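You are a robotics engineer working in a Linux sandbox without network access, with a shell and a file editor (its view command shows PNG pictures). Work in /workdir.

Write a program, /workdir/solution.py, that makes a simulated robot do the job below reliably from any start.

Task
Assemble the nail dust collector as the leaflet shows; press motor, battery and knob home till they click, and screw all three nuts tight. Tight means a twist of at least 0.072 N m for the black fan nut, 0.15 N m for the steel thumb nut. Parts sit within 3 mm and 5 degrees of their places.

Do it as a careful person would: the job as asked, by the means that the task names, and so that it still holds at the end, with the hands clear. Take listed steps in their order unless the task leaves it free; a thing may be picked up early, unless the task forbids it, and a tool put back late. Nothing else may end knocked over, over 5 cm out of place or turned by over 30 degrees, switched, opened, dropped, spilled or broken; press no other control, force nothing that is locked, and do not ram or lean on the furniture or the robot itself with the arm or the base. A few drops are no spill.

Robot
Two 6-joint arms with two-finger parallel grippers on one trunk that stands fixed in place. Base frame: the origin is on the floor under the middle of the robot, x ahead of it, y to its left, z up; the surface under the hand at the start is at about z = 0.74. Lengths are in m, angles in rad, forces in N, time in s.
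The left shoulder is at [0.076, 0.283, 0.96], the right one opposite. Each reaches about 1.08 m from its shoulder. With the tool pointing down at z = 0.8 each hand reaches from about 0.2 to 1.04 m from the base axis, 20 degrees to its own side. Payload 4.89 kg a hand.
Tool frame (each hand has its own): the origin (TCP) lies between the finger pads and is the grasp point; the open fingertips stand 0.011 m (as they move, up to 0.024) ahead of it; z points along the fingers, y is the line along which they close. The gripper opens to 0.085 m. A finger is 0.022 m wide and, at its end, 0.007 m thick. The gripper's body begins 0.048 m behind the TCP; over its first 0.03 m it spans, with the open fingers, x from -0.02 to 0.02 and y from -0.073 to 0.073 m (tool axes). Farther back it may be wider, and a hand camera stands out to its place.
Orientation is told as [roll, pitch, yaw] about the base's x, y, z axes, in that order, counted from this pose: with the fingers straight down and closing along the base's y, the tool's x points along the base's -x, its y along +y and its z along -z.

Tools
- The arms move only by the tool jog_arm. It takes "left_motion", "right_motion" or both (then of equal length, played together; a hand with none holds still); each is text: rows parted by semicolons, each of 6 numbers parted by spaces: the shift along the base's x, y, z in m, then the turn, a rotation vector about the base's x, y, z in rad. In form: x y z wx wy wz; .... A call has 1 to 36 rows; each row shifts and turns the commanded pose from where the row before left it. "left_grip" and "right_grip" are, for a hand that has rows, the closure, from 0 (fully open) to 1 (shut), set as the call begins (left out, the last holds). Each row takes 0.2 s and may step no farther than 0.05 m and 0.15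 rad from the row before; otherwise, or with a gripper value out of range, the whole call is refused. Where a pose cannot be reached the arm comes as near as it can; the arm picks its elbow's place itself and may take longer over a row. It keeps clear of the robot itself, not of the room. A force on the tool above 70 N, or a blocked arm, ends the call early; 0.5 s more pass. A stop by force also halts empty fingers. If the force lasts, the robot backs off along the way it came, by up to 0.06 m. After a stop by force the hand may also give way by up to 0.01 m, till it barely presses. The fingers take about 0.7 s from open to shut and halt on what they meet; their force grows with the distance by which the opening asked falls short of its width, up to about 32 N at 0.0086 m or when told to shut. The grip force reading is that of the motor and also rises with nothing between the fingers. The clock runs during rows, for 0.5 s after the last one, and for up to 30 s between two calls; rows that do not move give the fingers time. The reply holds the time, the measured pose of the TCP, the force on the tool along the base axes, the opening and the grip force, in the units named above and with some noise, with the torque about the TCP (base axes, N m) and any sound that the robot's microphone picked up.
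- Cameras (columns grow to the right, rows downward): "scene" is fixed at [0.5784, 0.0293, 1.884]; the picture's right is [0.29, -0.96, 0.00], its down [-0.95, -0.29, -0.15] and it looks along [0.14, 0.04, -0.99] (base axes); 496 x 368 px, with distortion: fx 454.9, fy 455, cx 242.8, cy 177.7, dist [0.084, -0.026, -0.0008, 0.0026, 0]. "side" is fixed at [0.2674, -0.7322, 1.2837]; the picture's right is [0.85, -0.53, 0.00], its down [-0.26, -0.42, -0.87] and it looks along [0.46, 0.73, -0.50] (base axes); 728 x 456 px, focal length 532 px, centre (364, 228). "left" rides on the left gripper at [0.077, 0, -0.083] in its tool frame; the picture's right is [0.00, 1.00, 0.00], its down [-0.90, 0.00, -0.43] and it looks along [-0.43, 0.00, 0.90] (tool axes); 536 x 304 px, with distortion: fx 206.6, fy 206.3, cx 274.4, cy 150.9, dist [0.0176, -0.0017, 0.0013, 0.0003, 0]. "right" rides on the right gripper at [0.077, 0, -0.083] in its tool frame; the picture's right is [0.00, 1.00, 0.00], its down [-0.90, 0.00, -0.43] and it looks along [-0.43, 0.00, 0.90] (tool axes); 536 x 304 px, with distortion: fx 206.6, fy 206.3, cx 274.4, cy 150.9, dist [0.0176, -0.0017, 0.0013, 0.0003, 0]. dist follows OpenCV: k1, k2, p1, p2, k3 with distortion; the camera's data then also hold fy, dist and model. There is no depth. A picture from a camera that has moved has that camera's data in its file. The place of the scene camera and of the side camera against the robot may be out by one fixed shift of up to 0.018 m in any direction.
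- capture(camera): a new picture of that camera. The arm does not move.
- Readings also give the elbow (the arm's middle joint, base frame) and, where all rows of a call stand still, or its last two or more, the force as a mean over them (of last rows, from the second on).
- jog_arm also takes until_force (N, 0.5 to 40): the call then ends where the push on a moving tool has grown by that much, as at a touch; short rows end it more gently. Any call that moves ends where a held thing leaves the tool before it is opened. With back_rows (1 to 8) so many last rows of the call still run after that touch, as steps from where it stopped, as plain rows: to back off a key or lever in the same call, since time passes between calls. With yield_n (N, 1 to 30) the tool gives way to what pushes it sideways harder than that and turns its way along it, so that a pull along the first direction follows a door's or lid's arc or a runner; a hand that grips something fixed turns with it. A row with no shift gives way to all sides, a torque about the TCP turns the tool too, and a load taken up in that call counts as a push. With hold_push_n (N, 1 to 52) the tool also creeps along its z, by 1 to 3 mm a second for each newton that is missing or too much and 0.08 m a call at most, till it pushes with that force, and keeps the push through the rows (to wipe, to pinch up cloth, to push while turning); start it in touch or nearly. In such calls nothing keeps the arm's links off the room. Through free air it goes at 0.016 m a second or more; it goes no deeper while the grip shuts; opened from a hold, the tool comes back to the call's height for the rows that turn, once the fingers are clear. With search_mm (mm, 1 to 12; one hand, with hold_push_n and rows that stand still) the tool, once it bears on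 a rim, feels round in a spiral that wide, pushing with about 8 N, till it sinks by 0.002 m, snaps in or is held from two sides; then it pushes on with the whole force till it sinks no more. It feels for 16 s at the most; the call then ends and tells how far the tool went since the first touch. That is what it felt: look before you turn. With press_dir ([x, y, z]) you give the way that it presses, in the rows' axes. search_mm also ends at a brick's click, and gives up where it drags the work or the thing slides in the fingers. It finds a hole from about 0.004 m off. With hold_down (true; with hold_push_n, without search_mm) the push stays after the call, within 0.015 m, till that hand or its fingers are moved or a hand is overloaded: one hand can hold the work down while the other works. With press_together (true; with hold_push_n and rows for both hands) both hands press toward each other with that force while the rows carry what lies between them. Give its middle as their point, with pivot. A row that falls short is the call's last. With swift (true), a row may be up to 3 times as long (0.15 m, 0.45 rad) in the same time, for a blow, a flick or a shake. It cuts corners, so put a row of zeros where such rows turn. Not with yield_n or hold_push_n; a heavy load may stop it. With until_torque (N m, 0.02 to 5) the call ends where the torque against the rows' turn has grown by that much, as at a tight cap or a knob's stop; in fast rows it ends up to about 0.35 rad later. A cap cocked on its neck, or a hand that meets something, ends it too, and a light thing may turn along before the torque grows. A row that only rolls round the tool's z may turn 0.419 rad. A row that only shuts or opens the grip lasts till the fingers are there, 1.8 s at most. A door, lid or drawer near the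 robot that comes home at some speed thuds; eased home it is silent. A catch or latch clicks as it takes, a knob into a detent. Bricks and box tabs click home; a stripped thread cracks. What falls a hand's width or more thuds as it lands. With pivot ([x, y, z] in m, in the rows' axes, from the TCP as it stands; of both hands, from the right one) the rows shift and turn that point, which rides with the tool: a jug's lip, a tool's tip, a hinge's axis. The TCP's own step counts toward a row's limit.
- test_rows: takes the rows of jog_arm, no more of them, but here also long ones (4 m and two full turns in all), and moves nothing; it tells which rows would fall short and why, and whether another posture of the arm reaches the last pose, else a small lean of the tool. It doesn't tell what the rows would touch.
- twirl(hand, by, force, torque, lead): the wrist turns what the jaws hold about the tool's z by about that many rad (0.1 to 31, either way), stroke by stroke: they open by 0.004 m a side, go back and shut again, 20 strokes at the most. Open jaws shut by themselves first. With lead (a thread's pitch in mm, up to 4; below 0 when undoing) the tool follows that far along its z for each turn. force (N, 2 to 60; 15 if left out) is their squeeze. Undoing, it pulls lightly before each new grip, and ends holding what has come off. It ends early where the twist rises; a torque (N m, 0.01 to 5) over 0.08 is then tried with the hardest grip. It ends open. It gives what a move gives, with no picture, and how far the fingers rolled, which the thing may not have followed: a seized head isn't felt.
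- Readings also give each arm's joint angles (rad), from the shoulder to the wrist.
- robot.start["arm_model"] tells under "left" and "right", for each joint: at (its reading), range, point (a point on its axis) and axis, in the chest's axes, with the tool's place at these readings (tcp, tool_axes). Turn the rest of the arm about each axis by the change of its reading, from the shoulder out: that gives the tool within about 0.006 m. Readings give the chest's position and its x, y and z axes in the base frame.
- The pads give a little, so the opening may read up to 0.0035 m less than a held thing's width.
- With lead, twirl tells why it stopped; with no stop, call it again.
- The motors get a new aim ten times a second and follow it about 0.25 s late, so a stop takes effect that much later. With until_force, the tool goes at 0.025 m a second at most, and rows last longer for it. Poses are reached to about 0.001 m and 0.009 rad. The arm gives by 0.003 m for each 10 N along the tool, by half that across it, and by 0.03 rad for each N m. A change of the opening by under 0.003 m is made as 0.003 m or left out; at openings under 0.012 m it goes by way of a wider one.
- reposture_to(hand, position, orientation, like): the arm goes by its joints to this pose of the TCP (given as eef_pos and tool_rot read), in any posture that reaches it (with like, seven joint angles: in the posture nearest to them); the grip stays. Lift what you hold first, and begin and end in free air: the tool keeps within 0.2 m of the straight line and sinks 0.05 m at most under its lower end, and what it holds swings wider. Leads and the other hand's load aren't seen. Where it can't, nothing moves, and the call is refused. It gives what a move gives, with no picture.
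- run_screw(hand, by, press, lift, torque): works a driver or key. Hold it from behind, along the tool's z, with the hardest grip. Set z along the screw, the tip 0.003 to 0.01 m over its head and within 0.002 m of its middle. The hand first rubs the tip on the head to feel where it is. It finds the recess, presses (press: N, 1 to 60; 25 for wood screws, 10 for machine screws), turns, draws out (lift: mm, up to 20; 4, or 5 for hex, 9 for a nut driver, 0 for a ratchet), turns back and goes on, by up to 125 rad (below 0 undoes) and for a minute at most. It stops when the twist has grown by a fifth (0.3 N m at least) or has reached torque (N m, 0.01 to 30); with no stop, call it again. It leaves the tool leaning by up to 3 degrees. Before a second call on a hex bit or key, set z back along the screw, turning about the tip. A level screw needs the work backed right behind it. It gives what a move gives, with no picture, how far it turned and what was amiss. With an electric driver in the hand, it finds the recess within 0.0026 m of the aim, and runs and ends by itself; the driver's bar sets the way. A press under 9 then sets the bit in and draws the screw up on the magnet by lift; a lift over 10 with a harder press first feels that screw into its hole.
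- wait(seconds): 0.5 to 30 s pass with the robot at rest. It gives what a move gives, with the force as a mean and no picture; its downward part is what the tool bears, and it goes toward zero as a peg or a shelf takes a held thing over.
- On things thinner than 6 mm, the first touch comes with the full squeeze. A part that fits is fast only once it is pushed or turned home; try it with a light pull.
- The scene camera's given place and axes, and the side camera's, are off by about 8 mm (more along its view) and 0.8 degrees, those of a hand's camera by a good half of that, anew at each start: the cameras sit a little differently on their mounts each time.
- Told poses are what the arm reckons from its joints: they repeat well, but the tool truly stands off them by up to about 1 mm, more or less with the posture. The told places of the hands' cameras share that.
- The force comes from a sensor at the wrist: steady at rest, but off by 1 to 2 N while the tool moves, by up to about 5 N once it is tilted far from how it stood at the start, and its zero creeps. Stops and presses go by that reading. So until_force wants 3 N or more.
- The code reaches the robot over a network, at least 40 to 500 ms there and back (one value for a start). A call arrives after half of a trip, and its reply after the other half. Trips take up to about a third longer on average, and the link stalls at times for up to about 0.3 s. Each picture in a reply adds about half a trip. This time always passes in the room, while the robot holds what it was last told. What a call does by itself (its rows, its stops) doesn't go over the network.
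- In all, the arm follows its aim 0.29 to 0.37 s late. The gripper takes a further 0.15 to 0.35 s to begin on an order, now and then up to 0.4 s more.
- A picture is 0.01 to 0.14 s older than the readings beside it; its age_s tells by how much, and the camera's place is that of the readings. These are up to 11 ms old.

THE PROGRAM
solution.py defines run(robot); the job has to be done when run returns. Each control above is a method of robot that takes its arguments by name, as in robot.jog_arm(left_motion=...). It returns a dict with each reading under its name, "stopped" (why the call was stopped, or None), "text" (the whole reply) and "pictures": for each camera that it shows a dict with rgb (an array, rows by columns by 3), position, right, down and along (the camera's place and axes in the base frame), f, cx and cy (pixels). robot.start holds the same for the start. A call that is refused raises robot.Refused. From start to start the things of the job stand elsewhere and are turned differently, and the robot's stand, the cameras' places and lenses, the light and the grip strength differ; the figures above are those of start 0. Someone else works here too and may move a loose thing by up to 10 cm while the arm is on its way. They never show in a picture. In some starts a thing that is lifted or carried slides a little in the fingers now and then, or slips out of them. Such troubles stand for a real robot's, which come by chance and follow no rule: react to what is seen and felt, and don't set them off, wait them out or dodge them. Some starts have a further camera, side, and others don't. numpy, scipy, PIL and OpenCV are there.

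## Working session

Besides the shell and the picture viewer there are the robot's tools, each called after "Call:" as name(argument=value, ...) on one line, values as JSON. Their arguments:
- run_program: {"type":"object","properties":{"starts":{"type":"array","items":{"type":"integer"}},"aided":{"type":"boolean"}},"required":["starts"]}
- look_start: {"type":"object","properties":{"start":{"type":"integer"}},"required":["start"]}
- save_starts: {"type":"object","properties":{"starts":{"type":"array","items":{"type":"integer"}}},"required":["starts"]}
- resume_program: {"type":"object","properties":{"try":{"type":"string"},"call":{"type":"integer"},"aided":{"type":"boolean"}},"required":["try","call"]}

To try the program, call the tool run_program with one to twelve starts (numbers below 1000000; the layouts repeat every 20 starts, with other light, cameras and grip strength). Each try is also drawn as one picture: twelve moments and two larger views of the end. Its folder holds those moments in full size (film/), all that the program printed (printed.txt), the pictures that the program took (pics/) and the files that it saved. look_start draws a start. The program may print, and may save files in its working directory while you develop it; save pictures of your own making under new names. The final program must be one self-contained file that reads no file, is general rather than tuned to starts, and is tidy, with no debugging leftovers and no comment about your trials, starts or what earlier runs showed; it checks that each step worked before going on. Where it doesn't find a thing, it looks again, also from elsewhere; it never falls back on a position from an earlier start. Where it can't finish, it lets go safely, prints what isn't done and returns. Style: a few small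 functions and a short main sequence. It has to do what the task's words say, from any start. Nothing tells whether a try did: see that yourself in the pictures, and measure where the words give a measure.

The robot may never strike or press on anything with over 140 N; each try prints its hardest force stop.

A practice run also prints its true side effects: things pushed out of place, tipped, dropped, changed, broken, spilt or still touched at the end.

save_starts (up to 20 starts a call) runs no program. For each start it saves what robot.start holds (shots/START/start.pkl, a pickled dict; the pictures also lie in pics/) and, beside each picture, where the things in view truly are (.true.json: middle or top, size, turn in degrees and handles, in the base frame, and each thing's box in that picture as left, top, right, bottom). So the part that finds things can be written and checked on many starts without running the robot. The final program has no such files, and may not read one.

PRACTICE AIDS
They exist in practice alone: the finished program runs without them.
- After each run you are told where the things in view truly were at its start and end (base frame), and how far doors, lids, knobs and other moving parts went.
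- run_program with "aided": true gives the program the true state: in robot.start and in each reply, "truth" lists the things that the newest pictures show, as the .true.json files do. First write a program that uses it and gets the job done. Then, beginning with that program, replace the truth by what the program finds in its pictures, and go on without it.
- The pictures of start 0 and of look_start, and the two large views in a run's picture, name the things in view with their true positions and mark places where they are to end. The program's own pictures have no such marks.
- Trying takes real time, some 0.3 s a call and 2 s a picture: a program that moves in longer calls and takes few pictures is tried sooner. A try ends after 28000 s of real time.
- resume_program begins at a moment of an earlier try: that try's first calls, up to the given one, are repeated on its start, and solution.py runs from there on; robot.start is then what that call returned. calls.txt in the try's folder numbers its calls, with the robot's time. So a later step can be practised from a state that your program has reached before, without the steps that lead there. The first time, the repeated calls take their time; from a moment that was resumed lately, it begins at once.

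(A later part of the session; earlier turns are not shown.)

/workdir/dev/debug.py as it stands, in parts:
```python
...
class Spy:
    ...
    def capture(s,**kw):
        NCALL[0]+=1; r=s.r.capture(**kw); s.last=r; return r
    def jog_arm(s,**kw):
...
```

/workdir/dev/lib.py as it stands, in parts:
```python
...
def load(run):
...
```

```bash
cd /workdir && grep -l "pad does not find" runs/*/log.txt 2>/dev/null | tr '\n' ' '; echo; grep -n -E "HEARD.*pop" runs/0[23]*/log.txt | cut -c1-170 | tail -30; echo; sed -n 70,140p dev/debug.py; sed -n 20,60p src/25_models.py
```

```text
runs/025_start78/log.txt:57:150@290     l {'until_torque': 0.08, 'hold_push_n': 10, 'yield_n': 2} [644.7  24.7 812.8] yaw -2.34 F [ 2.  -0.4  8.1] T [-2. 18.  0.] w 20.0 
runs/025_start79/log.txt:64:182@374     l {'until_torque': 0.08, 'hold_push_n': 10, 'yield_n': 2} [668.8  28.  811.9] yaw -2.35 F [-2.2 -1.  10.9] T [4. 0. 4.] w 19.9 ff 
runs/025_start80/log.txt:59:162@302     l {'until_torque': 0.08, 'hold_push_n': 10, 'yield_n': 2} [737.1  73.2 810.2] yaw -2.35 F [-4.4 -0.3 12.1] T [ 5. 16.  1.] w 19.6 
runs/025_start81/log.txt:60:175@334     l {'until_force': 5} [780.4  70.1 813.6] yaw 2.35 F [ 1.2 -0.4  0.7] T [-2.  7.  1.] w 20.0 ff 39 HEARD pop r9 touch
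runs/025_start83/log.txt:67:200@422     l {'until_torque': 0.08, 'hold_push_n': 10, 'yield_n': 2} [654.9 118.7 811. ] yaw -2.35 F [ 1.7 -0.7  8.3] T [-8.  3.  0.] w 19.7 
runs/025_start84/log.txt:54:149@283     l {'until_force': 5} [597.5  37.5 813. ] yaw 2.35 F [-0.3  0.4 -0.6] T [-5. -4. -1.] w 19.9 ff 30 HEARD pop r11 touch
runs/026_start92/log.txt:92:267@487     l {} [663.1  73.9 879.9] yaw 0.37 F [ 1.2  0.4 -1.1] T [-3. 18.  1.] w 19.6 ff 45 HEARD pop 
runs/027_start100/log.txt:66:172@334     l {'until_torque': 0.08, 'hold_push_n': 10, 'yield_n': 2} [737.7  74.4 812.1] yaw -2.35 F [-0.4 -0.2  9.1] T [ -4. -14.   2.] w 1
runs/027_start101/log.txt:65:171@325     l {} [782.7  70.2 809. ] yaw -0.28 F [ 0.8 -0.8  0.2] T [-4. 17.  2.] w 19.5 ff 24 HEARD pop 
runs/027_start102/log.txt:140:422@815     l {} [607.   12.1 879.2] yaw -1.03 F [-0.1 -0.2 -2. ] T [ 0. -3. -1.] w 20.0 ff 40 HEARD pop 
runs/027_start103/log.txt:71:197@325     l {'until_torque': 0.08, 'hold_push_n': 10, 'yield_n': 2} [655.9 117.2 812.5] yaw -2.35 F [-1.1  0.2 10.8] T [-27. -18.   0.] w 1
runs/027_start104/log.txt:89:252@539     l {'until_torque': 0.08, 'hold_push_n': 10, 'yield_n': 2} [595.8  37.1 812.4] yaw -2.35 F [-2.1  2.4  9.5] T [-6.  3.  2.] w 20.0
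runs/027_start104/log.txt:103:286@609     l {} [593.1  37.2 880.5] yaw 1.34 F [ 0.3  0.4 -2. ] T [-7.  5. -3.] w 19.7 ff 43 HEARD pop 
runs/027_start95/log.txt:86:239@426     l {} [660.3  47.9 878.5] yaw 0.53 F [-0.5  0.1 -1.3] T [-1. -7. -4.] w 19.6 ff 32 HEARD pop 
runs/027_start96/log.txt:65:171@362     l {} [636.2  15.3 813.5] yaw 0.00 F [-0.5  1.5  0.1] T [ 5. -5.  1.] w 20.1 ff 37 HEARD pop 
runs/027_start97/log.txt:59:161@311     l {'until_torque': 0.08, 'hold_push_n': 10, 'yield_n': 2} [815.1  70.6 812.8] yaw -2.34 F [-2.  -1.4  9.6] T [-8.  4.  0.] w 20.0 
runs/027_start97/log.txt:69:183@354     l {'until_torque': 0.08, 'hold_push_n': 10, 'yield_n': 2} [817.4  70.3 813.5] yaw -2.35 F [-1.1  0.4 10.3] T [ 15. -12.   0.] w 20
runs/027_start98/log.txt:70:196@372     l {} [644.1  23.2 814.5] yaw -0.03 F [ 0.1 -0.1  1.1] T [4. 5. 3.] w 20.1 ff 40 HEARD pop 
runs/027_start99/log.txt:67:171@349     l {} [670.2  30.4 879.4] yaw 0.77 F [ 0.1 -0.4 -1.1] T [8. 3. 1.] w 20.0 ff 41 HEARD pop 
runs/028_start100/log.txt:59:171@323     l {} [737.   75.3 812.5] yaw 0.00 F [-0.7  0.4  1.2] T [-12.  -5.   1.] w 20.0 ff 40 HEARD pop 
runs/028_start104/log.txt:105:259@546     l {'hold_push_n': 5, 'search_mm': 4} [598.1  34.3 813.8] yaw 2.35 F [-0.8  0.9  0. ] T [ -8. -10.   0.] w 19.7 ff 43 HEARD pop r
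runs/028_start104/log.txt:115:280@587     l {} [593.7  34.5 815.3] yaw -0.00 F [0.1 3.5 2.7] T [-16.  -9.   1.] w 19.7 ff 43 HEARD pop 
runs/028_start95/log.txt:68:201@368     l {} [661.6  46.7 811.2] yaw 0.01 F [0.1 1.6 0.7] T [ 5. -1. -3.] w 19.6 ff 32 HEARD pop 
runs/028_start97/log.txt:73:232@436     l {'until_torque': 0.08, 'hold_push_n': 10, 'yield_n': 2} [824.7  70.  810.3] yaw -2.35 F [-1.7  1.2 10. ] T [  5. -11.   0.] w 20
runs/029_start105/log.txt:59:162@374     l {'until_torque': 0.08, 'hold_push_n': 10, 'yield_n': 2} [671.1  97.9 810.3] yaw -2.35 F [-4.1  0.  10.4] T [ 0. 12.  1.] w 19.5
runs/029_start107/log.txt:68:192@396     l {'until_torque': 0.08, 'hold_push_n': 10, 'yield_n': 2} [623.2  41.7 811.3] yaw -2.35 F [-2.1 -0.5  8.7] T [11. 11.  0.] w 19.6
runs/029_start109/log.txt:65:174@354     l {'until_torque': 0.08, 'hold_push_n': 10, 'yield_n': 2} [703.9  15.  812.9] yaw -2.34 F [ 0.5  0.7 10.2] T [-1. 10.  0.] w 19.6
runs/033_start104/log.txt:57:197@376     l {'until_torque': 0.08, 'hold_push_n': 10, 'yield_n': 2} [596.6  36.9 813.5] yaw -2.35 F [-2.9  0.2 10.9] T [-9. 14.  3.] w 19.7
runs/033_start130/log.txt:60:217@366     l {'until_torque': 0.08, 'hold_push_n': 10, 'yield_n': 2} [629.9  23.5 810.8] yaw -2.35 F [-2.  -0.5  8.7] T [  3. -17.   2.] w 1
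runs/033_start131/log.txt:58:198@362     l {'until_torque': 0.08, 'hold_push_n': 10, 'yield_n': 2} [598.4  11.6 812.4] yaw -2.35 F [-3.7 -0.1 10.6] T [-13.  24.   0.] w 1

    o='%s zero %.3f %s'%(r,z,FELT); print(s.name,sorted(FELT)[-3:],end='; '); FELT.clear(); return o
spy(G,'tighten',after=_ti)
def _ip(r,b,h,s):
    seat,S,vs=b.seat(s),s.kind.shape,b.housing.views
    p=max((fit(vs,S,seat.turned(Z*y),FREELY) for y in (np.arange(0,.78,.15) if s.name=='impeller' else [0])),key=lambda p:edge_match(vs,S,p)); return '%s m%.2f'%(fmt(seat.inverse()@p),edge_match(vs,S,p))
spy(G,'check_place',after=_ip)
spy(G,'lower',after=lambda r,h,s,t:'%.1f at %s'%(r,(h.pose.p-t.p)[:2]*1e3))
def _guard(owner,name):
    f=owner[name] if isinstance(owner,dict) else getattr(owner,name)
    def g(*a,**k):
        try: return f(*a,**k)
        except (Trouble,RuntimeError): raise
        except Exception: log(traceback.format_exc()); print(traceback.format_exc()[-700:]); raise
    owner.__setitem__(name,g) if isinstance(owner,dict) else setattr(owner,name,g)
_guard(G,'install'); _guard(G,'draw_near'); _guard(Bench,'get_to_know')
_run=run
def run(robot):
    try: _run(Spy(robot)); print('END %d views %d MB'%(NV[0],__import__('resource').getrusage(0).ru_maxrss/1e3))
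    except Cap: log('CAP'); print('CAP')
    except Exception: log(traceback.format_exc()); print(traceback.format_exc()[-600:])
          for k in range(8)]
SLOPE = Pose(np.zeros(3), turn(X * math.pi / 3))
PANELS = [SLOPE(at(plate(100.5, 88, 100.5 * i - 151, 88 * j + 52), 0)) for i in range(4) for j in range(3)]
SHEET = SLOPE(at(plate(420, 303, 0, 151.5), 0))
ANY_LEAN = (0, 0.6, math.pi / 2)


def bore(radius, low, high):
    return [at(disc(radius, sides=14), high), at(disc(radius, sides=14), low)[::-1]]


SHAPES = dict(
    housing=HOUSING,
    leaflet=Shape([], [SHEET, *PANELS], [np.vstack([SHEET, at(plate(420, 193, 0, 96.5), 0)])], 10),
    board=Shape([prism(plate(260, 260, corner=6), 0, 8)], spacing=6),
    grille=Shape([prism(plate(140, 164, corner=9), 0, 20), prism(plate(47, 14.5), 20, 33)],
                 [at(plate(126, 126), 20)] + [at(disc(2.8, 0, s * STUD_Y, 14), 20) for s in (-1, 1)], spacing=3),
    filter=Shape([prism(plate(124, 124), 0, 11.5), prism(plate(14, 40), 11.5, 23.5)],
                 [at(plate(49, 112, s * 31.5), 11.5) for s in (-1, 1)], spacing=3),
    impeller=Shape([prism(disc(26), 0, 11), prism(disc(12.6), 11, 25.5), *BLADES], bore(2.6, 0, 25.5), spacing=2.5),
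    pad=Shape([np.vstack([prism(plate(55.5, 95.5, corner=11.7), 0.8, 18), at(plate(46.8, 86.5, corner=7.7), 28)])],
              [at(plate(39.2, 60.6), 0.7)[::-1]], spacing=2),
    battery=Shape([prism(plate(37.8, 59.8), 1.8, 42.5)], [at(plate(26.9, 45), 44.5)], spacing=2),
    motor=Shape([prism(plate(37.6, 37.6, corner=8, steps=1), 0, 16), prism(disc(2.5, sides=12), 18, 43)],
                [at(disc(11.7), 18)]),
    knob=Shape([prism(disc(12.7), 0, 15)]),
    fan_nut=Shape([prism(disc(9.7), 1.2, 13)], bore(3.1, 1.2, 13)),
    thumb_nut=Shape([np.vstack([at(disc(11.6), 0.3), at(disc(11.1), 13)])], bore(2.8, 0.3, 13)))

# The parts are sought in this order, the least mistakable first.
KINDS = {name: Kind(name, SHAPES[name], *looks, **more) for name, looks, more in [
    ("housing", ("white", 2 * math.pi), dict(shelves=(3, 10, DECK + 1))),
    ("leaflet", ("white", 2 * math.pi), {}),
    ("board", ("wood", math.pi / 2), {}),
    ("grille", ("copper", math.pi, (0, 0.5)), dict(handle=1, shelves=(20,))),
    ("filter", ("green", math.pi, (0, 0.6)), dict(handle=1, shelves=(11.5,))),
    ("impeller", ("blue", math.pi / 4, (0, 0.6)), dict(handle=1, shelves=(11.8,))),
    ("pad", ("pink", math.pi, (0, 0.2, 0.8, math.pi / 2)), dict(shelves=(28,))),
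    ("battery", ("battery", math.pi, (0, 0.35, math.pi / 2)), dict(two_faced=True)),
    ("motor", ("steel", math.pi / 2, (0, 0.3, math.pi / 2, 2.12)), dict(share=0.1)),
    ("knob", ("copper", 0, ANY_LEAN), dict(two_faced=True)),
```

```bash
cd /workdir && cat > /tmp/tile141.py <<'EOF'
from PIL import Image, ImageDraw
ns=[701,704,718,722,727,731,735,744,756,759,763,768,772,776,785]
W=Image.new('RGB',(536*3,304*5))
for i,n in enumerate(ns):
    im=Image.open(f'/workdir/runs/034_start141/pics/{n}_right.png').convert('RGB'); ImageDraw.Draw(im).text((4,4),str(n),fill=(255,255,0)); W.paste(im,(536*(i%3),304*(i//3)))
W.save('/tmp/t141.png')
EOF
./py /tmp/tile141.py
```

```text
(no output)
```

View /tmp/t141.png

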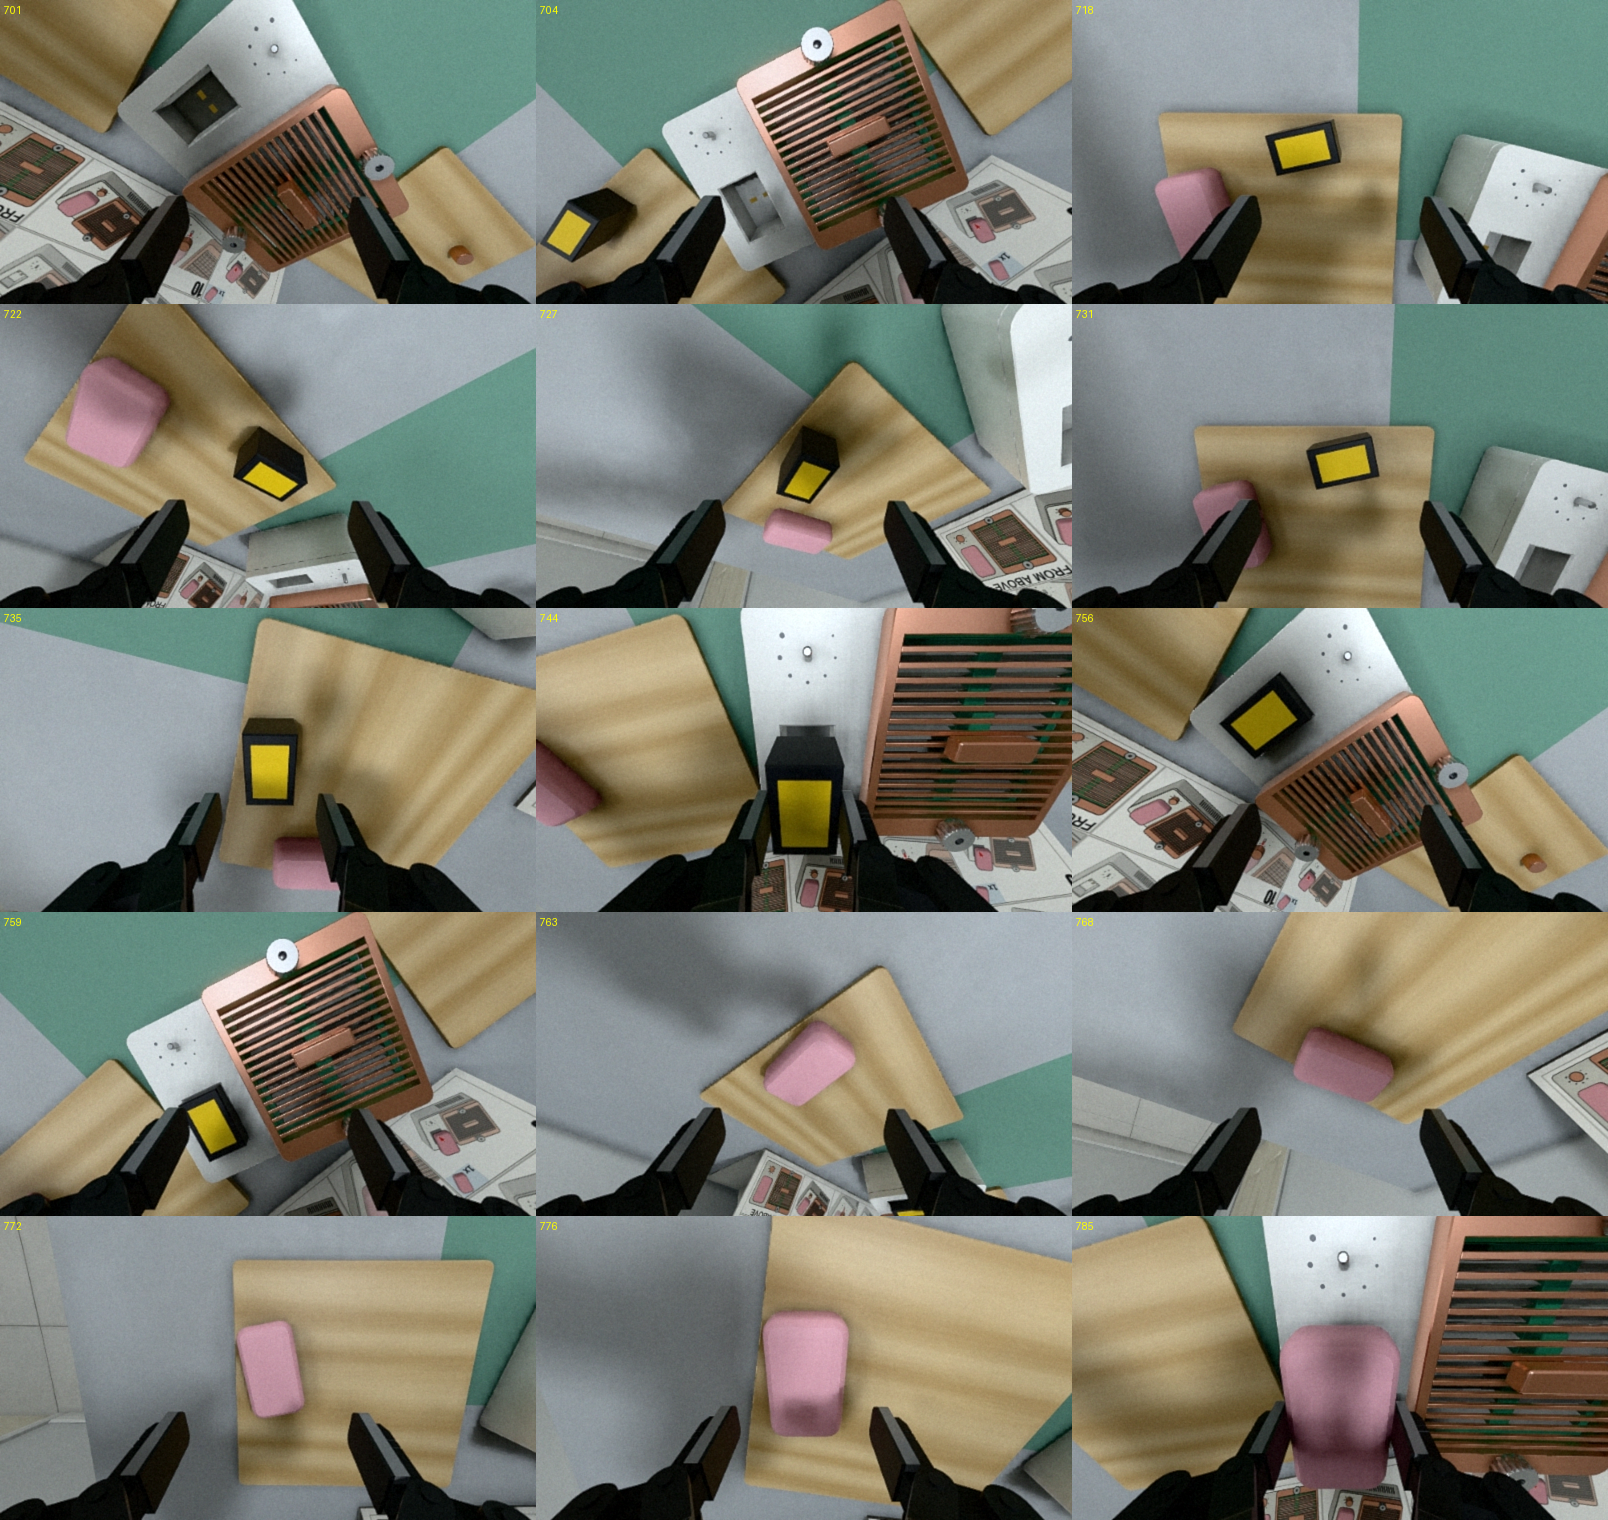

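```bash
cd /workdir && cat > /tmp/tile141.py <<'EOF'
from PIL import Image, ImageDraw
import sys
run=sys.argv[1]; ns=sys.argv[2:]
W=Image.new('RGB',(536*3,304*((len(ns)+2)//3)))
import glob
for i,n in enumerate(ns):
    im=Image.open(glob.glob(f'/workdir/runs/{run}/pics/{n}_*.png')[0]).convert('RGB'); ImageDraw.Draw(im).text((4,4),str(n),fill=(255,255,0)); W.paste(im,(536*(i%3),304*(i//3)))
W.save('/tmp/t141.png')
EOF
./py /tmp/tile141.py 034_start141 785 796 806 823 826 843 852 861 864; for n in 744 785 796 806 852; do ./py -c "
import json;d=json.load(open('runs/034_start141/pics/${n}_right.json'));print($n,{k:d[k] for k in d if k in('position','right')})"; done; awk '$1>=752 && $1<=812' runs/034_start141/calls.txt | tr '\n' ';' | sed 's/ s jog_arm/j/g; s/ s capture/C/g'; echo; sed -n 28,80p src/30_hand.py | head -5; sed -n '/def feel/,/def press/p' src/30_hand.py; for r in runs/033_* runs/029_*; do echo $r $(awk '/=========== pad/{f=1} /=========== knob/{f=0} f' $r/log.txt | grep -E "lower ->|search_mm" | sed -E 's/^[0-9@]+ +//; s/cpu[0-9]+//; s/yaw.*ff [0-9]+//' | cut -c1-110 | tr '\n' '|'); done
```

```text
744 {'position': [0.7009, -0.0293, 0.9659], 'right': [0.2508, 0.9681, 0.0021]}
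785 {'position': [0.7011, -0.0288, 0.941], 'right': [0.2425, 0.9701, -0.0042]}
796 {'position': [0.7012, -0.0288, 0.9412], 'right': [0.2529, 0.9675, 0.0021]}
806 {'position': [0.7015, -0.0291, 0.9415], 'right': [0.2446, 0.9696, -0.0038]}
852 {'position': [0.7011, -0.0303, 0.9412], 'right': [0.2403, 0.9707, 0.0019]}
752 1325.0j;753 1342.4j;754 1344.3j;755 1345.7j;756 1347.3j;757 1351.5j;758 1354.2j;759 1355.4j;760 1357.3j;761 1359.1j;762 1361.1j;763 1363.5j;764 1364.4j;765 1364.6C;766 1367.8j;767 1368.8j;768 1369.0C;769 1373.0j;770 1374.2j;771 1375.2j;772 1375.3C;773 1376.6j;774 1380.3j;775 1381.5j;776 1382.5j;777 1382.6C;778 1383.9j;779 1386.4j;780 1387.4j;781 1387.6C;782 1389.2j;783 1391.0j;784 1392.0j;785 1392.1C;786 1393.6j;787 1396.1j;788 1397.1j;789 1399.3j;790 1400.5j;791 1404.8j;792 1406.2j;793 1407.2j;794 1407.4C;795 1409.6j;796 1410.8j;797 1412.7j;798 1414.5j;799 1416.0j;800 1418.6j;801 1419.6j;802 1419.7C;803 1423.0j;804 1423.9j;805 1424.1C;806 1428.8j;807 1433.0j;808 1433.9j;809 1434.1C;810 1437.3j;811 1438.3j;812 1438.5C;
    for s in (-1, 1):
        yield prism(plate(22, 7, 0, s * (w + 3.5)), tip - 38, tip)
        yield np.vstack([at(plate(15, 6, 0, s * (w + 7)), tip - 6),
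                         prism(plate(28, 22, 0, s * (w + 13)), tip - 58, tip - 38)])
        yield np.vstack([prism(plate(30, 14, 0, s * (w + 23)), tip - 52, tip - 44), at(plate(40, 52, 0, s * 48), -70)])
    def feel(self, goal, force=5, step=1.5 * MM):
        """Moves gently toward the goal; tells whether it touched something."""
        rows = self.rows_along([goal], step) or [STILL]
        return any(self.jog(rows[i:i + 36], until_force=force) for i in range(0, len(rows), 36))

    def push(self, force, **search):
        self.jog([STILL] * 10, hold_push_n=force, **search)

    def press(self, force):
runs/033_start104 lower -> -0.0 at [ 0.4 -0. ] v99 |
runs/033_start124 lower -> 0.1 at [ 0.3 -0.2] v99 |
runs/033_start125 lower -> 0.6 at [0.4 0.3] v110 |
runs/033_start126 lower -> 0.5 at [0.1 0.4] v90 |
runs/033_start127 lower -> 0.8 at [-0.2 0.1] v111 |
runs/033_start128 lower -> 0.0 at [-0.1 0.4] v99 |
runs/033_start129 lower -> 0.5 at [0.1 0.5] v115 |
runs/033_start130 lower -> 0.4 at [0.1 0.3] v93 |
runs/033_start131 lower -> 0.1 at [ 0.1 -0.1] v109 |
runs/033_start132 lower -> 0.3 at [0.1 0.6] v98 |
runs/029_start105 lower -> 0.3 at [-0.2 0.2] v98 |
runs/029_start106 lower -> 0.2 at [ 0.1 -0.1] v99 |
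runs/029_start107 lower -> 0.3 at [-0.1 0.2] v102 |
runs/029_start108 lower -> 0.3 at [0.1 0. ] v90 |
runs/029_start109 lower -> 0.2 at [0.1 0.8] v124 |
runs/029_start110 lower -> 0.5 at [ 0.5 -0.1] v99 |
runs/029_start111 lower -> 0.3 at [0.7 0.3] v98 |
runs/029_start112 lower -> 0.3 at [-0.1 0.5] v107 |
runs/029_start113 lower -> 0.2 at [0.2 0.6] v99 |
runs/029_start114 lower -> -0.0 at [0.4 0.6] v96 |
```

View /tmp/t141.png

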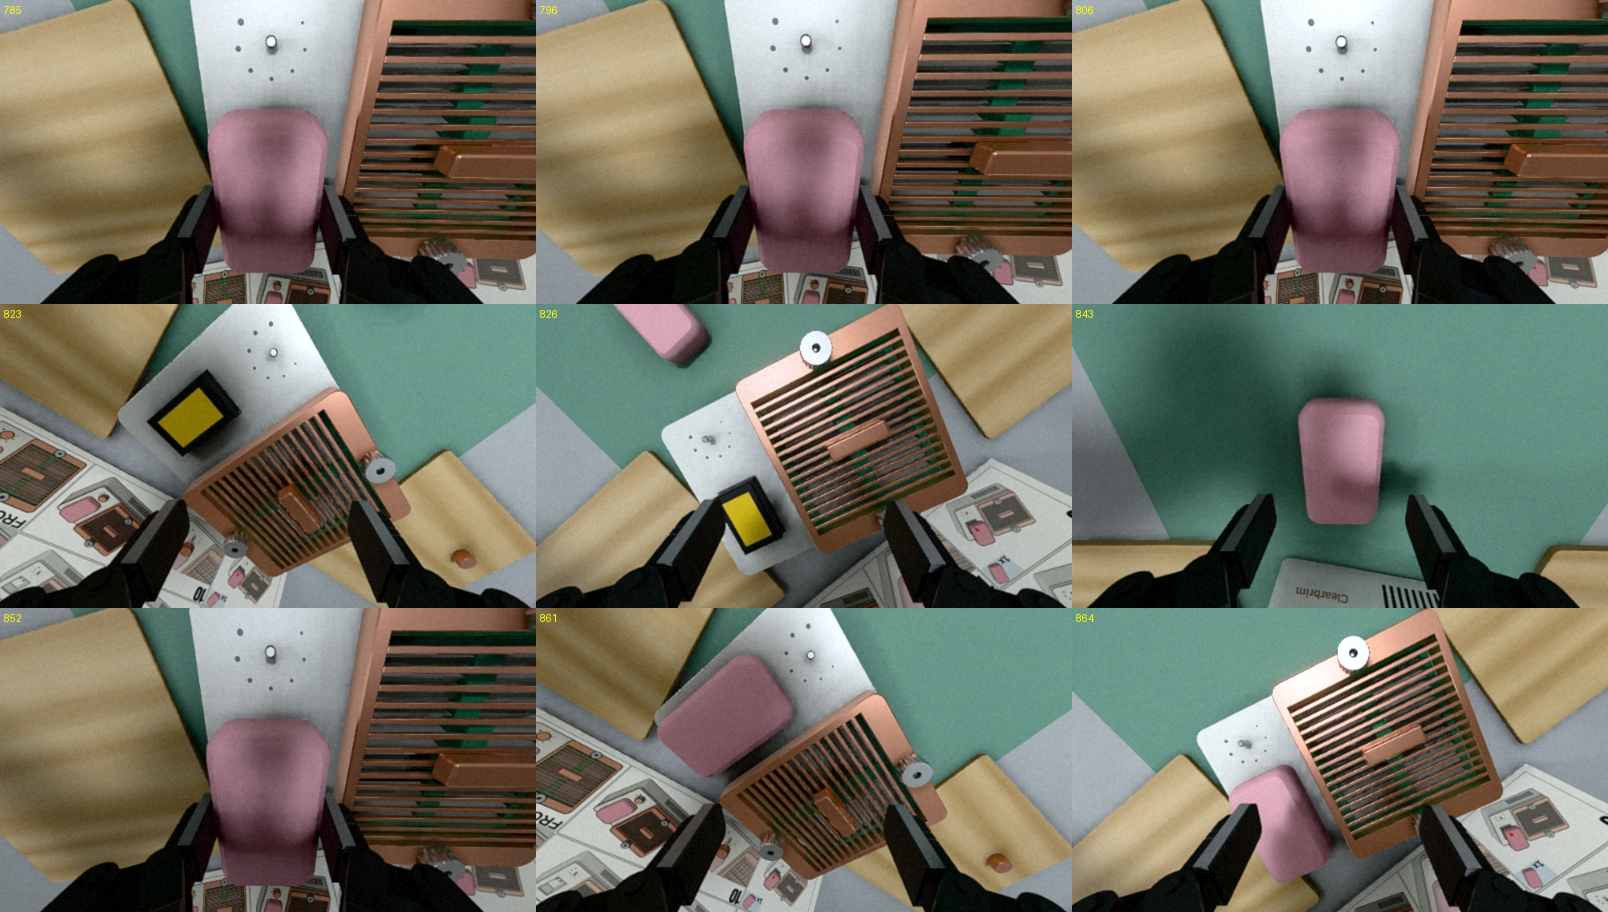

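```bash
cd /workdir && cat > /tmp/probe.py <<'EOF'
import numpy as np
from scipy.spatial.transform import Rotation as Ro
def show(tag, r):
    b = [(t["name"][:7], t["centre"], t["foot_top_z"], t["tilt"]) for t in r.get("truth") or [] if t["name"] in ("battery pack", "wrist pad")]
    print(tag, "heard", r.get("heard"), r.get("right_eef_pos"), "F", r.get("right_wrist_force"), "w", r.get("right_grip_width"), b)
    return r
def still(n): return "; ".join(["0 0 0 0 0 0"] * n)
def run(robot):
    r = show("resumed", robot.start)
    def go(r, p, n, **k):
        d = (np.array(p) - r["right_eef_pos"]) / n
        w = (Ro.from_euler("z", -0.2535) * Ro.from_euler("xyz", r["right_tool_rot"]).inv()).as_rotvec() / n
        return robot.jog_arm(right_motion="; ".join([" ".join("%.5f" % v for v in [*d, *w])] * n), **k)
    r = go(r, [0.7762, -0.0472, 0.93], 24, right_grip=0.36)
    r = go(r, [0.7762, -0.0472, 0.87], 6)
    show("look", robot.capture(camera="right"))
    r = show("down", go(r, [0.7762, -0.0472, 0.836], 10))
    show("shut", robot.jog_arm(right_motion=still(5), right_grip=1.0))
    show("press", robot.jog_arm(right_motion=still(10), hold_push_n=30))
    show("ease", robot.jog_arm(right_motion=still(10), hold_push_n=4))
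    for i in range(16):
        r = show("pull", robot.jog_arm(right_motion="0 0 0.0007 0 0 0; 0 0 0 0 0 0"))
        if r.get("heard"):
            break
    show("open", robot.jog_arm(right_motion=still(4), right_grip=0.4))
    show("rest", robot.jog_arm(right_motion=still(4)))
    show("look", robot.capture(camera="right"))
EOF
cp /tmp/probe.py solution.py; grep -n -A22 "^class Step" src/25_models.py
```

```text
66:class Step:
67-    """One part of the leaflet's order. Lengths are in mm."""
68-    name: str
69-    seat: tuple         # its foot in the housing's frame
70-    width: float        # between the fingers
71-    tips: float         # the fingertips above its foot
72-    meets: float        # how far above the seat it may first touch
73-    rests: float = 0    # how far above the seat it stops once it has found its way in
74-    across: float = 0   # the way the fingers close, from its own x (rad)
75-    click: bool = False
76-    twist: float = 0    # the least twist of a tight nut (N m)
77-
78-    @property
79-    def kind(self):
80-        return KINDS[self.name]
81-
82-    def seated(self, pieces):
83-        return [points + np.multiply(self.seat, MM) for points in pieces]
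84-
85-
86-STEPS = [Step("motor", (*WELL, 7), 38, 8, 6, 1.5, click=True),
87-         Step("impeller", (*WELL, 16.5), 25.6, 14, 28),
88-         Step("fan_nut", (*WELL, 42.5), 19.8, 3, 9, 4.5, twist=0.072),
```

Call:
resume_program(try="034_start141", call=767, aided=true)

```text
start 141: the program ran to its end; ended at 1405 s after 26 calls; force stops 0; side effects: none; picture: runs/036_start141/film.png
truly, at the start (base frame, m): dust collector housing middle [0.771, 0.029, 0.79], turned -104.0 degrees; fan impeller middle [0.835, 0.264, 0.761], turned -90.0 degrees; pleated filter middle [0.912, 0.441, 0.759], turned 62.0 degrees; copper grille middle [0.813, -0.2, 0.764], turned -90.0 degrees; wrist pad middle [0.753, -0.342, 0.762], turned -79.0 degrees; fan motor middle [0.713, 0.443, 0.77], turned -23.0 degrees; black fan nut middle [0.756, 0.315, 0.755], turned -56.0 degrees; steel thumb nut middle [0.651, -0.169, 0.754], turned -78.0 degrees; steel thumb nut middle [0.498, -0.356, 0.747], turned 173.0 degrees; battery pack middle [0.625, -0.282, 0.767], turned 10.0 degrees; speed knob middle [0.731, 0.382, 0.756], turned -144.0 degrees; left dust collector parts board middle [0.773, 0.332, 0.744], turned -90.0 degrees; right dust collector parts board middle [0.773, -0.252, 0.744], turned -90.0 degrees
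truly, at the end (base frame, m): dust collector housing middle [0.77, 0.027, 0.79], turned -104.0 degrees; pleated filter middle [0.78, 0.068, 0.813], turned 76.0 degrees; copper grille middle [0.781, 0.068, 0.826], turned 76.0 degrees; wrist pad middle [0.551, -0.003, 0.754], turned -91.0 degrees; steel thumb nut middle [0.851, 0.051, 0.836], turned 32.0 degrees; steel thumb nut middle [0.709, 0.086, 0.836], turned 62.0 degrees; battery pack middle [0.776, -0.048, 0.803], turned 76.0 degrees; speed knob middle [0.731, 0.382, 0.756], turned -144.0 degrees; right dust collector parts board middle [0.773, -0.252, 0.744], turned -90.0 degrees; dust collector leaflet middle [1.026, -0.014, 0.873], turned -88.0 degrees; left dust collector parts board middle [0.773, 0.332, 0.744], turned -90.0 degrees
None [0.7761, -0.0495, 0.8351] F [-0.5, -5.1, 0.4] w 0.0381 [('wrist p', [0.551, -0.003, 0.754], [0.74, 0.769], 0), ('battery', [0.775, -0.05, 0.802], [0.78, 0.824], 0)]
pull heard None [0.776, -0.049, 0.8352] F [0.4, -3.8, -0.9] w 0.0381 [('wrist p', [0.551, -0.003, 0.754], [0.74, 0.769], 0), ('battery', [0.775, -0.049, 0.802], [0.78, 0.824], 0)]
pull heard None [0.7759, -0.049, 0.8353] F [1.0, -2.1, -3.5] w 0.0381 [('wrist p', [0.551, -0.003, 0.754], [0.74, 0.769], 0), ('battery', [0.775, -0.049, 0.802], [0.78, 0.824], 0)]
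pull heard None [0.7759, -0.049, 0.8353] F [0.8, -2.0, -3.4] w 0.0381 [('wrist p', [0.551, -0.003, 0.754], [0.74, 0.769], 0), ('battery', [0.775, -0.049, 0.802], [0.78, 0.824], 0)]
pull heard None [0.7764, -0.0487, 0.8357] F [-0.1, -2.0, -4.4] w 0.0381 [('wrist p', [0.551, -0.003, 0.754], [0.74, 0.769], 0), ('battery', [0.776, -0.049, 0.803], [0.78, 0.825], 0)]
pull heard None [0.776, -0.0484, 0.836] F [0.3, -1.8, -4.5] w 0.0381 [('wrist p', [0.551, -0.003, 0.754], [0.74, 0.769], 0), ('battery', [0.775, -0.049, 0.803], [0.781, 0.825], 0)]
pull heard None [0.7759, -0.048, 0.8372] F [0.8, -2.0, -5.1] w 0.0381 [('wrist p', [0.551, -0.003, 0.754], [0.74, 0.769], 0), ('battery', [0.775, -0.048, 0.804], [0.782, 0.827], 0)]
pull heard None [0.7759, -0.048, 0.8372] F [0.5, -1.6, -5.4] w 0.0381 [('wrist p', [0.551, -0.003, 0.754], [0.74, 0.769], 0), ('battery', [0.775, -0.048, 0.804], [0.782, 0.827], 0)]
pull heard None [0.7766, -0.0473, 0.8394] F [-0.9, 0.6, -8.9] w 0.0381 [('wrist p', [0.551, -0.003, 0.754], [0.74, 0.769], 0), ('battery', [0.776, -0.048, 0.806], [0.784, 0.829], 0)]
pull heard None [0.7768, -0.0473, 0.8399] F [-1.1, 2.6, -10.1] w 0.0381 [('wrist p', [0.551, -0.003, 0.754], [0.74, 0.769], 0), ('battery', [0.776, -0.047, 0.807], [0.785, 0.829], 0)]
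pull heard None [0.7764, -0.0471, 0.8407] F [-1.2, 3.3, -10.1] w 0.0381 [('wrist p', [0.551, -0.003, 0.754], [0.74, 0.769], 0), ('battery', [0.776, -0.047, 0.808], [0.786, 0.83], 0)]
open heard None [0.7767, -0.0468, 0.841] F [-0.4, 1.5, 0.0] w 0.0512 [('wrist p', [0.551, -0.003, 0.754], [0.74, 0.769], 0), ('battery', [0.776, -0.048, 0.803], [0.781, 0.826], 0)]
rest heard None [0.7767, -0.0468, 0.841] F [-0.4, 1.5, -0.1] w 0.0512 [('wrist p', [0.551, -0.003, 0.754], [0.74, 0.769], 0), ('battery', [0.776, -0.048, 0.803], [0.781, 0.826], 0)]
look heard None None F None w None [('wrist p', [0.551, -0.003, 0.754], [0.74, 0.769], 0), ('battery', [0.776, -0.048, 0.803], [0.781, 0.826], 0)]
```

```bash
cd /workdir && cp /tmp/solution_034.py solution.py
```

```text
(no output)
```

```bash
cd /workdir && cut -c1-200 runs/036_start141/printed.txt | sed "s/('wrist p[^)]*)[^)]*), //" | head -16; cut -c1-260 runs/036_start141/printed.txt | head -12 | sed 's/.*battery/battery/'; grep -h -A8 "=========== battery" runs/033_start13[0-2]/log.txt >/dev/null; for r in runs/033_start12[6-8]; do awk '/=========== battery/{f=1} /=========== pad/{f=0} f' $r/log.txt | grep -E "lower ->|hold_push|HEARD" | cut -c1-170; done
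```

```text
resumed heard None [0.782, 0.0133, 0.91] F [-0.8, 1.3, 0.5] w 0.0849 [('wrist p', [0.551, -0.003, 0.754], [0.74, 0.769], 0), ('battery', [0.775, -0.05, 0.803], [0.78, 0.825], 1)]
look heard None None F None w None [('wrist p', [0.551, -0.003, 0.754], [0.74, 0.769], 0), ('battery', [0.775, -0.05, 0.803], [0.78, 0.825], 1)]
down heard None [0.7759, -0.0469, 0.8358] F [-0.5, 2.1, 1.0] w 0.0549 [('wrist p', [0.551, -0.003, 0.754], [0.74, 0.769], 0), ('battery', [0.775, -0.05, 0.803], [0.78, 0.825], 1)]
shut heard None [0.7758, -0.0493, 0.8367] F [-4.4, -3.7, 2.9] w 0.0381 [('wrist p', [0.551, -0.003, 0.754], [0.74, 0.769], 0), ('battery', [0.775, -0.05, 0.802], [0.78, 0.825], 1)]
press heard None [0.7761, -0.0497, 0.835] F [-11.1, -9.3, 29.2] w 0.0381 [('wrist p', [0.551, -0.003, 0.754], [0.74, 0.769], 0), ('battery', [0.775, -0.05, 0.802], [0.78, 0.824], 0)]
ease heard None [0.7761, -0.0496, 0.8351] F [-5.6, -6.8, 5.8] w 0.0381 [('wrist p', [0.551, -0.003, 0.754], [0.74, 0.769], 0), ('battery', [0.775, -0.05, 0.802], [0.78, 0.824], 0)]
pull heard None [0.7761, -0.0496, 0.8351] F [-5.0, -6.2, 4.1] w 0.0381 [('wrist p', [0.551, -0.003, 0.754], [0.74, 0.769], 0), ('battery', [0.775, -0.05, 0.802], [0.78, 0.824], 0)]
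pull heard None [0.7762, -0.0496, 0.8351] F [-5.0, -6.3, 3.9] w 0.0381 [('wrist p', [0.551, -0.003, 0.754], [0.74, 0.769], 0), ('battery', [0.775, -0.05, 0.802], [0.78, 0.824], 0)]
pull heard None [0.7761, -0.0496, 0.8351] F [-1.3, -5.6, 0.9] w 0.0381 [('wrist p', [0.551, -0.003, 0.754], [0.74, 0.769], 0), ('battery', [0.775, -0.05, 0.802], [0.78, 0.824], 0)]
pull heard None [0.7761, -0.0495, 0.8351] F [-0.6, -5.3, 0.5] w 0.0381 [('wrist p', [0.551, -0.003, 0.754], [0.74, 0.769], 0), ('battery', [0.775, -0.05, 0.802], [0.78, 0.824], 0)]
pull heard None [0.7761, -0.0495, 0.8351] F [-0.4, -5.1, 0.4] w 0.0381 [('wrist p', [0.551, -0.003, 0.754], [0.74, 0.769], 0), ('battery', [0.775, -0.05, 0.802], [0.78, 0.824], 0)]
pull heard None [0.7761, -0.0495, 0.8351] F [-0.5, -5.1, 0.4] w 0.0381 [('wrist p', [0.551, -0.003, 0.754], [0.74, 0.769], 0), ('battery', [0.775, -0.05, 0.802], [0.78, 0.824], 0)]
pull heard None [0.776, -0.049, 0.8352] F [0.4, -3.8, -0.9] w 0.0381 [('wrist p', [0.551, -0.003, 0.754], [0.74, 0.769], 0), ('battery', [0.775, -0.049, 0.802], [0.78, 0.824], 0)]
pull heard None [0.7759, -0.049, 0.8353] F [1.0, -2.1, -3.5] w 0.0381 [('wrist p', [0.551, -0.003, 0.754], [0.74, 0.769], 0), ('battery', [0.775, -0.049, 0.802], [0.78, 0.824], 0)]
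pull heard None [0.7759, -0.049, 0.8353] F [0.8, -2.0, -3.4] w 0.0381 [('wrist p', [0.551, -0.003, 0.754], [0.74, 0.769], 0), ('battery', [0.775, -0.049, 0.802], [0.78, 0.824], 0)]
pull heard None [0.7764, -0.0487, 0.8357] F [-0.1, -2.0, -4.4] w 0.0381 [('wrist p', [0.551, -0.003, 0.754], [0.74, 0.769], 0), ('battery', [0.776, -0.049, 0.803], [0.78, 0.825], 0)]
battery', [0.775, -0.05, 0.803], [0.78, 0.825], 1)]
battery', [0.775, -0.05, 0.803], [0.78, 0.825], 1)]
battery', [0.775, -0.05, 0.803], [0.78, 0.825], 1)]
battery', [0.775, -0.05, 0.802], [0.78, 0.825], 1)]
battery', [0.775, -0.05, 0.802], [0.78, 0.824], 0)]
battery', [0.775, -0.05, 0.802], [0.78, 0.824], 0)]
battery', [0.775, -0.05, 0.802], [0.78, 0.824], 0)]
battery', [0.775, -0.05, 0.802], [0.78, 0.824], 0)]
battery', [0.775, -0.05, 0.802], [0.78, 0.824], 0)]
battery', [0.775, -0.05, 0.802], [0.78, 0.824], 0)]
battery', [0.775, -0.05, 0.802], [0.78, 0.824], 0)]
battery', [0.775, -0.05, 0.802], [0.78, 0.824], 0)]
577@1052 lower -> 15.6 at [0.1 0.4] v83 cpu0
578@1055     r {'hold_push_n': 12} [669.2 -98.8 845.4] yaw -0.02 F [-2.4 -0.6  9.4] T [-12.   6.   3.] w 38.0 ff 32  
579@1058     r {'hold_push_n': 30} [669.3 -98.4 835. ] yaw -0.02 F [-4.1  0.2 26.7] T [-16.  27.   7.] w 38.0 ff 32 HEARD snap 
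580@1061     r {'hold_push_n': 4} [669.2 -98.5 835.1] yaw -0.02 F [-1.5  2.9  4.2] T [-19.   0.   7.] w 38.0 ff 32  
683@1456 lower -> 18.3 at [0.4 0.4] v104 cpu0
684@1459     r {'hold_push_n': 12} [664.9 -66.3 845.1] yaw 0.18 F [ 0.  -0.2 10.1] T [12. -6.  1.] w 38.0 ff 40  
685@1462     r {'hold_push_n': 30} [665.2 -66.4 835.1] yaw 0.18 F [-2.9 -1.6 28.1] T [ 4. 24.  4.] w 38.0 ff 40 HEARD snap 
686@1465     r {'hold_push_n': 4} [665.1 -66.4 835.1] yaw 0.18 F [3.5 1.2 4. ] T [11. 18.  3.] w 38.0 ff 39  
623@1116 lower -> 19.3 at [0.7 1.1] v92 cpu0
624@1119     r {'hold_push_n': 12} [652.1 -83.6 846.2] yaw 0.05 F [-1.   2.   8.7] T [13. -2.  3.] w 38.1 ff 33  
625@1122     r {'hold_push_n': 30} [652.2 -84.  835.6] yaw 0.05 F [-6.  -1.1 28.4] T [18. 21.  5.] w 38.1 ff 33 HEARD snap 
626@1124     r {'hold_push_n': 4} [652.2 -84.  835.6] yaw 0.05 F [0.1 1.9 3.5] T [29.  4.  5.] w 38.1 ff 34  
```

```bash
cd /workdir && cat > /tmp/probe.py <<'EOF'
def show(tag, r):
    b = [(t["name"][:7], t["centre"], t["foot_top_z"], t["tilt"], t["yaw"]) for t in r.get("truth") or [] if t["name"] in ("battery pack", "wrist pad", "dust collector housing")]
    print(tag, r.get("stopped"), r.get("right_eef_pos"), r.get("right_tool_rot"), "F", r.get("right_wrist_force"), "w", r.get("right_grip_width"), b)
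def still(n): return "; ".join(["0 0 0 0 0 0"] * n)
def run(robot):
    show("resumed", robot.start)
    show("look", robot.capture(camera="right"))
    show("open", robot.jog_arm(right_motion=still(4), right_grip=0.24))
    show("up", robot.jog_arm(right_motion="0 0 0.02 0 0 0; 0 0 0.02 0 0 0"))
    show("look", robot.capture(camera="right"))
EOF
cp /tmp/probe.py solution.py; for r in runs/033_start12[4-8]; do awk '/=========== pad/{f=1} /=========== knob/{f=0} f' $r/log.txt | grep -E "check_load|take ->|until_force|bring_in" | tail -4 | cut -c1-150; echo; done
```

```text
656@1279 take -> w 56.0 held [ -0.1   0.  -29.8] y90.0 t0.0 v98 cpu0
661@1288 check_load v99 was 0.22 slid 0.32 dz 2.0 free 0.32 d [-0.  -0.1  0.1] t1.1
664@1295     r {'until_force': 5} [622.6 -77.  839.9] yaw 0.03 F [ 1.6 -1.3 -0.6] T [19. 22. -1.] w 56.0 ff 34  r7 touch
664@1295 bring_in -> goal [622.3 -76.8 839.8] off [ 0.3 -0.2  0.1] v99 cpu1

766@1284 take -> w 55.9 held [ -0.6   0.  -29.6] y-90.0 t0.0 v109 cpu0
771@1293 check_load v110 was 0.25 slid 0.31 dz -0.0 free 0.39 d [0.3 0.4 0.1] t0.9
774@1299     r {'until_force': 5} [693.8 -16.7 840.2] yaw 0.00 F [-0.5  0.7  1. ] T [ -8. -10.   2.] w 55.9 ff 25  r6 touch
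774@1299 bring_in -> goal [693.4 -17.  839.6] off [0.4 0.3 0.6] v110 cpu1

609@1119 take -> w 56.1 held [ -0.2  -0.  -29.7] y-90.0 t0.0 v89 cpu0
614@1129 check_load v90 was 0.29 slid 0.34 dz -0.2 free 0.39 d [-0.1  0.4  0.4] t1.1
617@1135     r {'until_force': 5} [669.1 -98.8 840.2] yaw -0.02 F [-0.1  0.7  0.7] T [-8. -2.  1.] w 56.1 ff 33  r7 touch
617@1135 bring_in -> goal [669.  -99.2 839.7] off [0.1 0.4 0.5] v90 cpu1

715@1534 take -> w 55.9 held [ -0.4  -0.  -29.7] y90.0 t0.0 v110 cpu0
720@1545 check_load v111 was 0.23 slid 0.32 dz 1.2 free 0.37 d [-0.4  0.3  1.2] t2.4
723@1552     r {'until_force': 5} [664.7 -66.7 840.5] yaw 0.18 F [-0.2 -0.5 -0.4] T [ 8. -3.  2.] w 55.9 ff 39  r7 touch
723@1552 bring_in -> goal [664.9 -66.8 839.7] off [-0.2  0.1  0.8] v111 cpu1

655@1182 take -> w 55.9 held [ -0.5   0.  -29.5] y90.0 t0.0 v98 cpu0
660@1190 check_load v99 was 0.23 slid 0.25 dz 0.1 free 0.32 d [ 0.3 -0.4 -0.4] t1.7
663@1196     r {'until_force': 5} [652.8 -84.2 839.5] yaw 0.05 F [ 0.5 -1.2  1.2] T [15.  1.  3.] w 55.9 ff 34  r7 touch
663@1196 bring_in -> goal [652.9 -84.6 839.5] off [-0.1  0.4  0. ] v99 cpu1
```

Call:
resume_program(try="034_start141", call=732, aided=true)

```text
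start 141: the program ran to its end; ended at 1268 s after 4 calls; force stops 0; side effects: none; picture: runs/037_start141/film.png
truly, at the start (base frame, m): dust collector housing middle [0.771, 0.029, 0.79], turned -104.0 degrees; fan impeller middle [0.835, 0.264, 0.761], turned -90.0 degrees; pleated filter middle [0.912, 0.441, 0.759], turned 62.0 degrees; copper grille middle [0.813, -0.2, 0.764], turned -90.0 degrees; wrist pad middle [0.753, -0.342, 0.762], turned -79.0 degrees; fan motor middle [0.713, 0.443, 0.77], turned -23.0 degrees; black fan nut middle [0.756, 0.315, 0.755], turned -56.0 degrees; steel thumb nut middle [0.651, -0.169, 0.754], turned -78.0 degrees; steel thumb nut middle [0.498, -0.356, 0.747], turned 173.0 degrees; battery pack middle [0.625, -0.282, 0.767], turned 10.0 degrees; speed knob middle [0.731, 0.382, 0.756], turned -144.0 degrees; left dust collector parts board middle [0.773, 0.332, 0.744], turned -90.0 degrees; right dust collector parts board middle [0.773, -0.252, 0.744], turned -90.0 degrees
truly, at the end (base frame, m): dust collector housing middle [0.77, 0.029, 0.79], turned -104.0 degrees; pleated filter middle [0.78, 0.069, 0.813], turned 76.0 degrees; copper grille middle [0.781, 0.07, 0.826], turned 76.0 degrees; wrist pad middle [0.77, -0.172, 0.762], turned -95.0 degrees; steel thumb nut middle [0.851, 0.052, 0.836], turned 31.0 degrees; steel thumb nut middle [0.709, 0.087, 0.836], turned 61.0 degrees; battery pack middle [0.776, -0.047, 0.802], turned 75.0 degrees; speed knob middle [0.731, 0.382, 0.756], turned -144.0 degrees; right dust collector parts board middle [0.773, -0.252, 0.744], turned -90.0 degrees; dust collector leaflet middle [1.026, -0.014, 0.873], turned -88.0 degrees; left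 dust collector parts board middle [0.773, 0.332, 0.744], turned -90.0 degrees
resumed None [0.7672, -0.1504, 0.8186] [-0.007, 0.004, -0.098] F [0.2, 1.5, 0.9] w 0.0 [('dust co', [0.77, 0.029, 0.79], [0.74, 0.84], 0, -104.0), ('wrist p', [0.77, -0.172, 0.762], [0.748, 0.777], 0, -95.0), ('battery', [0.776, -0.047, 0.802], [0.78, 0.824], 0, 75.0)]
look None None None F None w None [('dust co', [0.77, 0.029, 0.79], [0.74, 0.84], 0, -104.0), ('wrist p', [0.77, -0.172, 0.762], [0.748, 0.777], 0, -95.0), ('battery', [0.776, -0.047, 0.802], [0.78, 0.824], 0, 75.0)]
open None [0.7672, -0.1505, 0.8187] [-0.005, -0.002, -0.088] F [-0.6, 2.0, 0.9] w 0.0648 [('dust co', [0.77, 0.029, 0.79], [0.74, 0.84], 0, -104.0), ('wrist p', [0.77, -0.172, 0.762], [0.748, 0.777], 0, -95.0), ('battery', [0.776, -0.047, 0.802], [0.78, 0.824], 0, 75.0)]
up None [0.7671, -0.1507, 0.8582] [-0.005, -0.004, -0.091] F [0.0, 2.0, 0.2] w 0.0648 [('dust co', [0.77, 0.029, 0.79], [0.74, 0.84], 0, -104.0), ('wrist p', [0.77, -0.172, 0.762], [0.748, 0.777], 0, -95.0), ('battery', [0.776, -0.047, 0.802], [0.78, 0.824], 0, 75.0)]
look None None None F None w None [('dust co', [0.77, 0.029, 0.79], [0.74, 0.84], 0, -104.0), ('wrist p', [0.77, -0.172, 0.762], [0.748, 0.777], 0, -95.0), ('battery', [0.776, -0.047, 0.802], [0.78, 0.824], 0, 75.0)]
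```

```bash
cd /workdir && cp /tmp/solution_034.py solution.py
```

```text
(no output)
```

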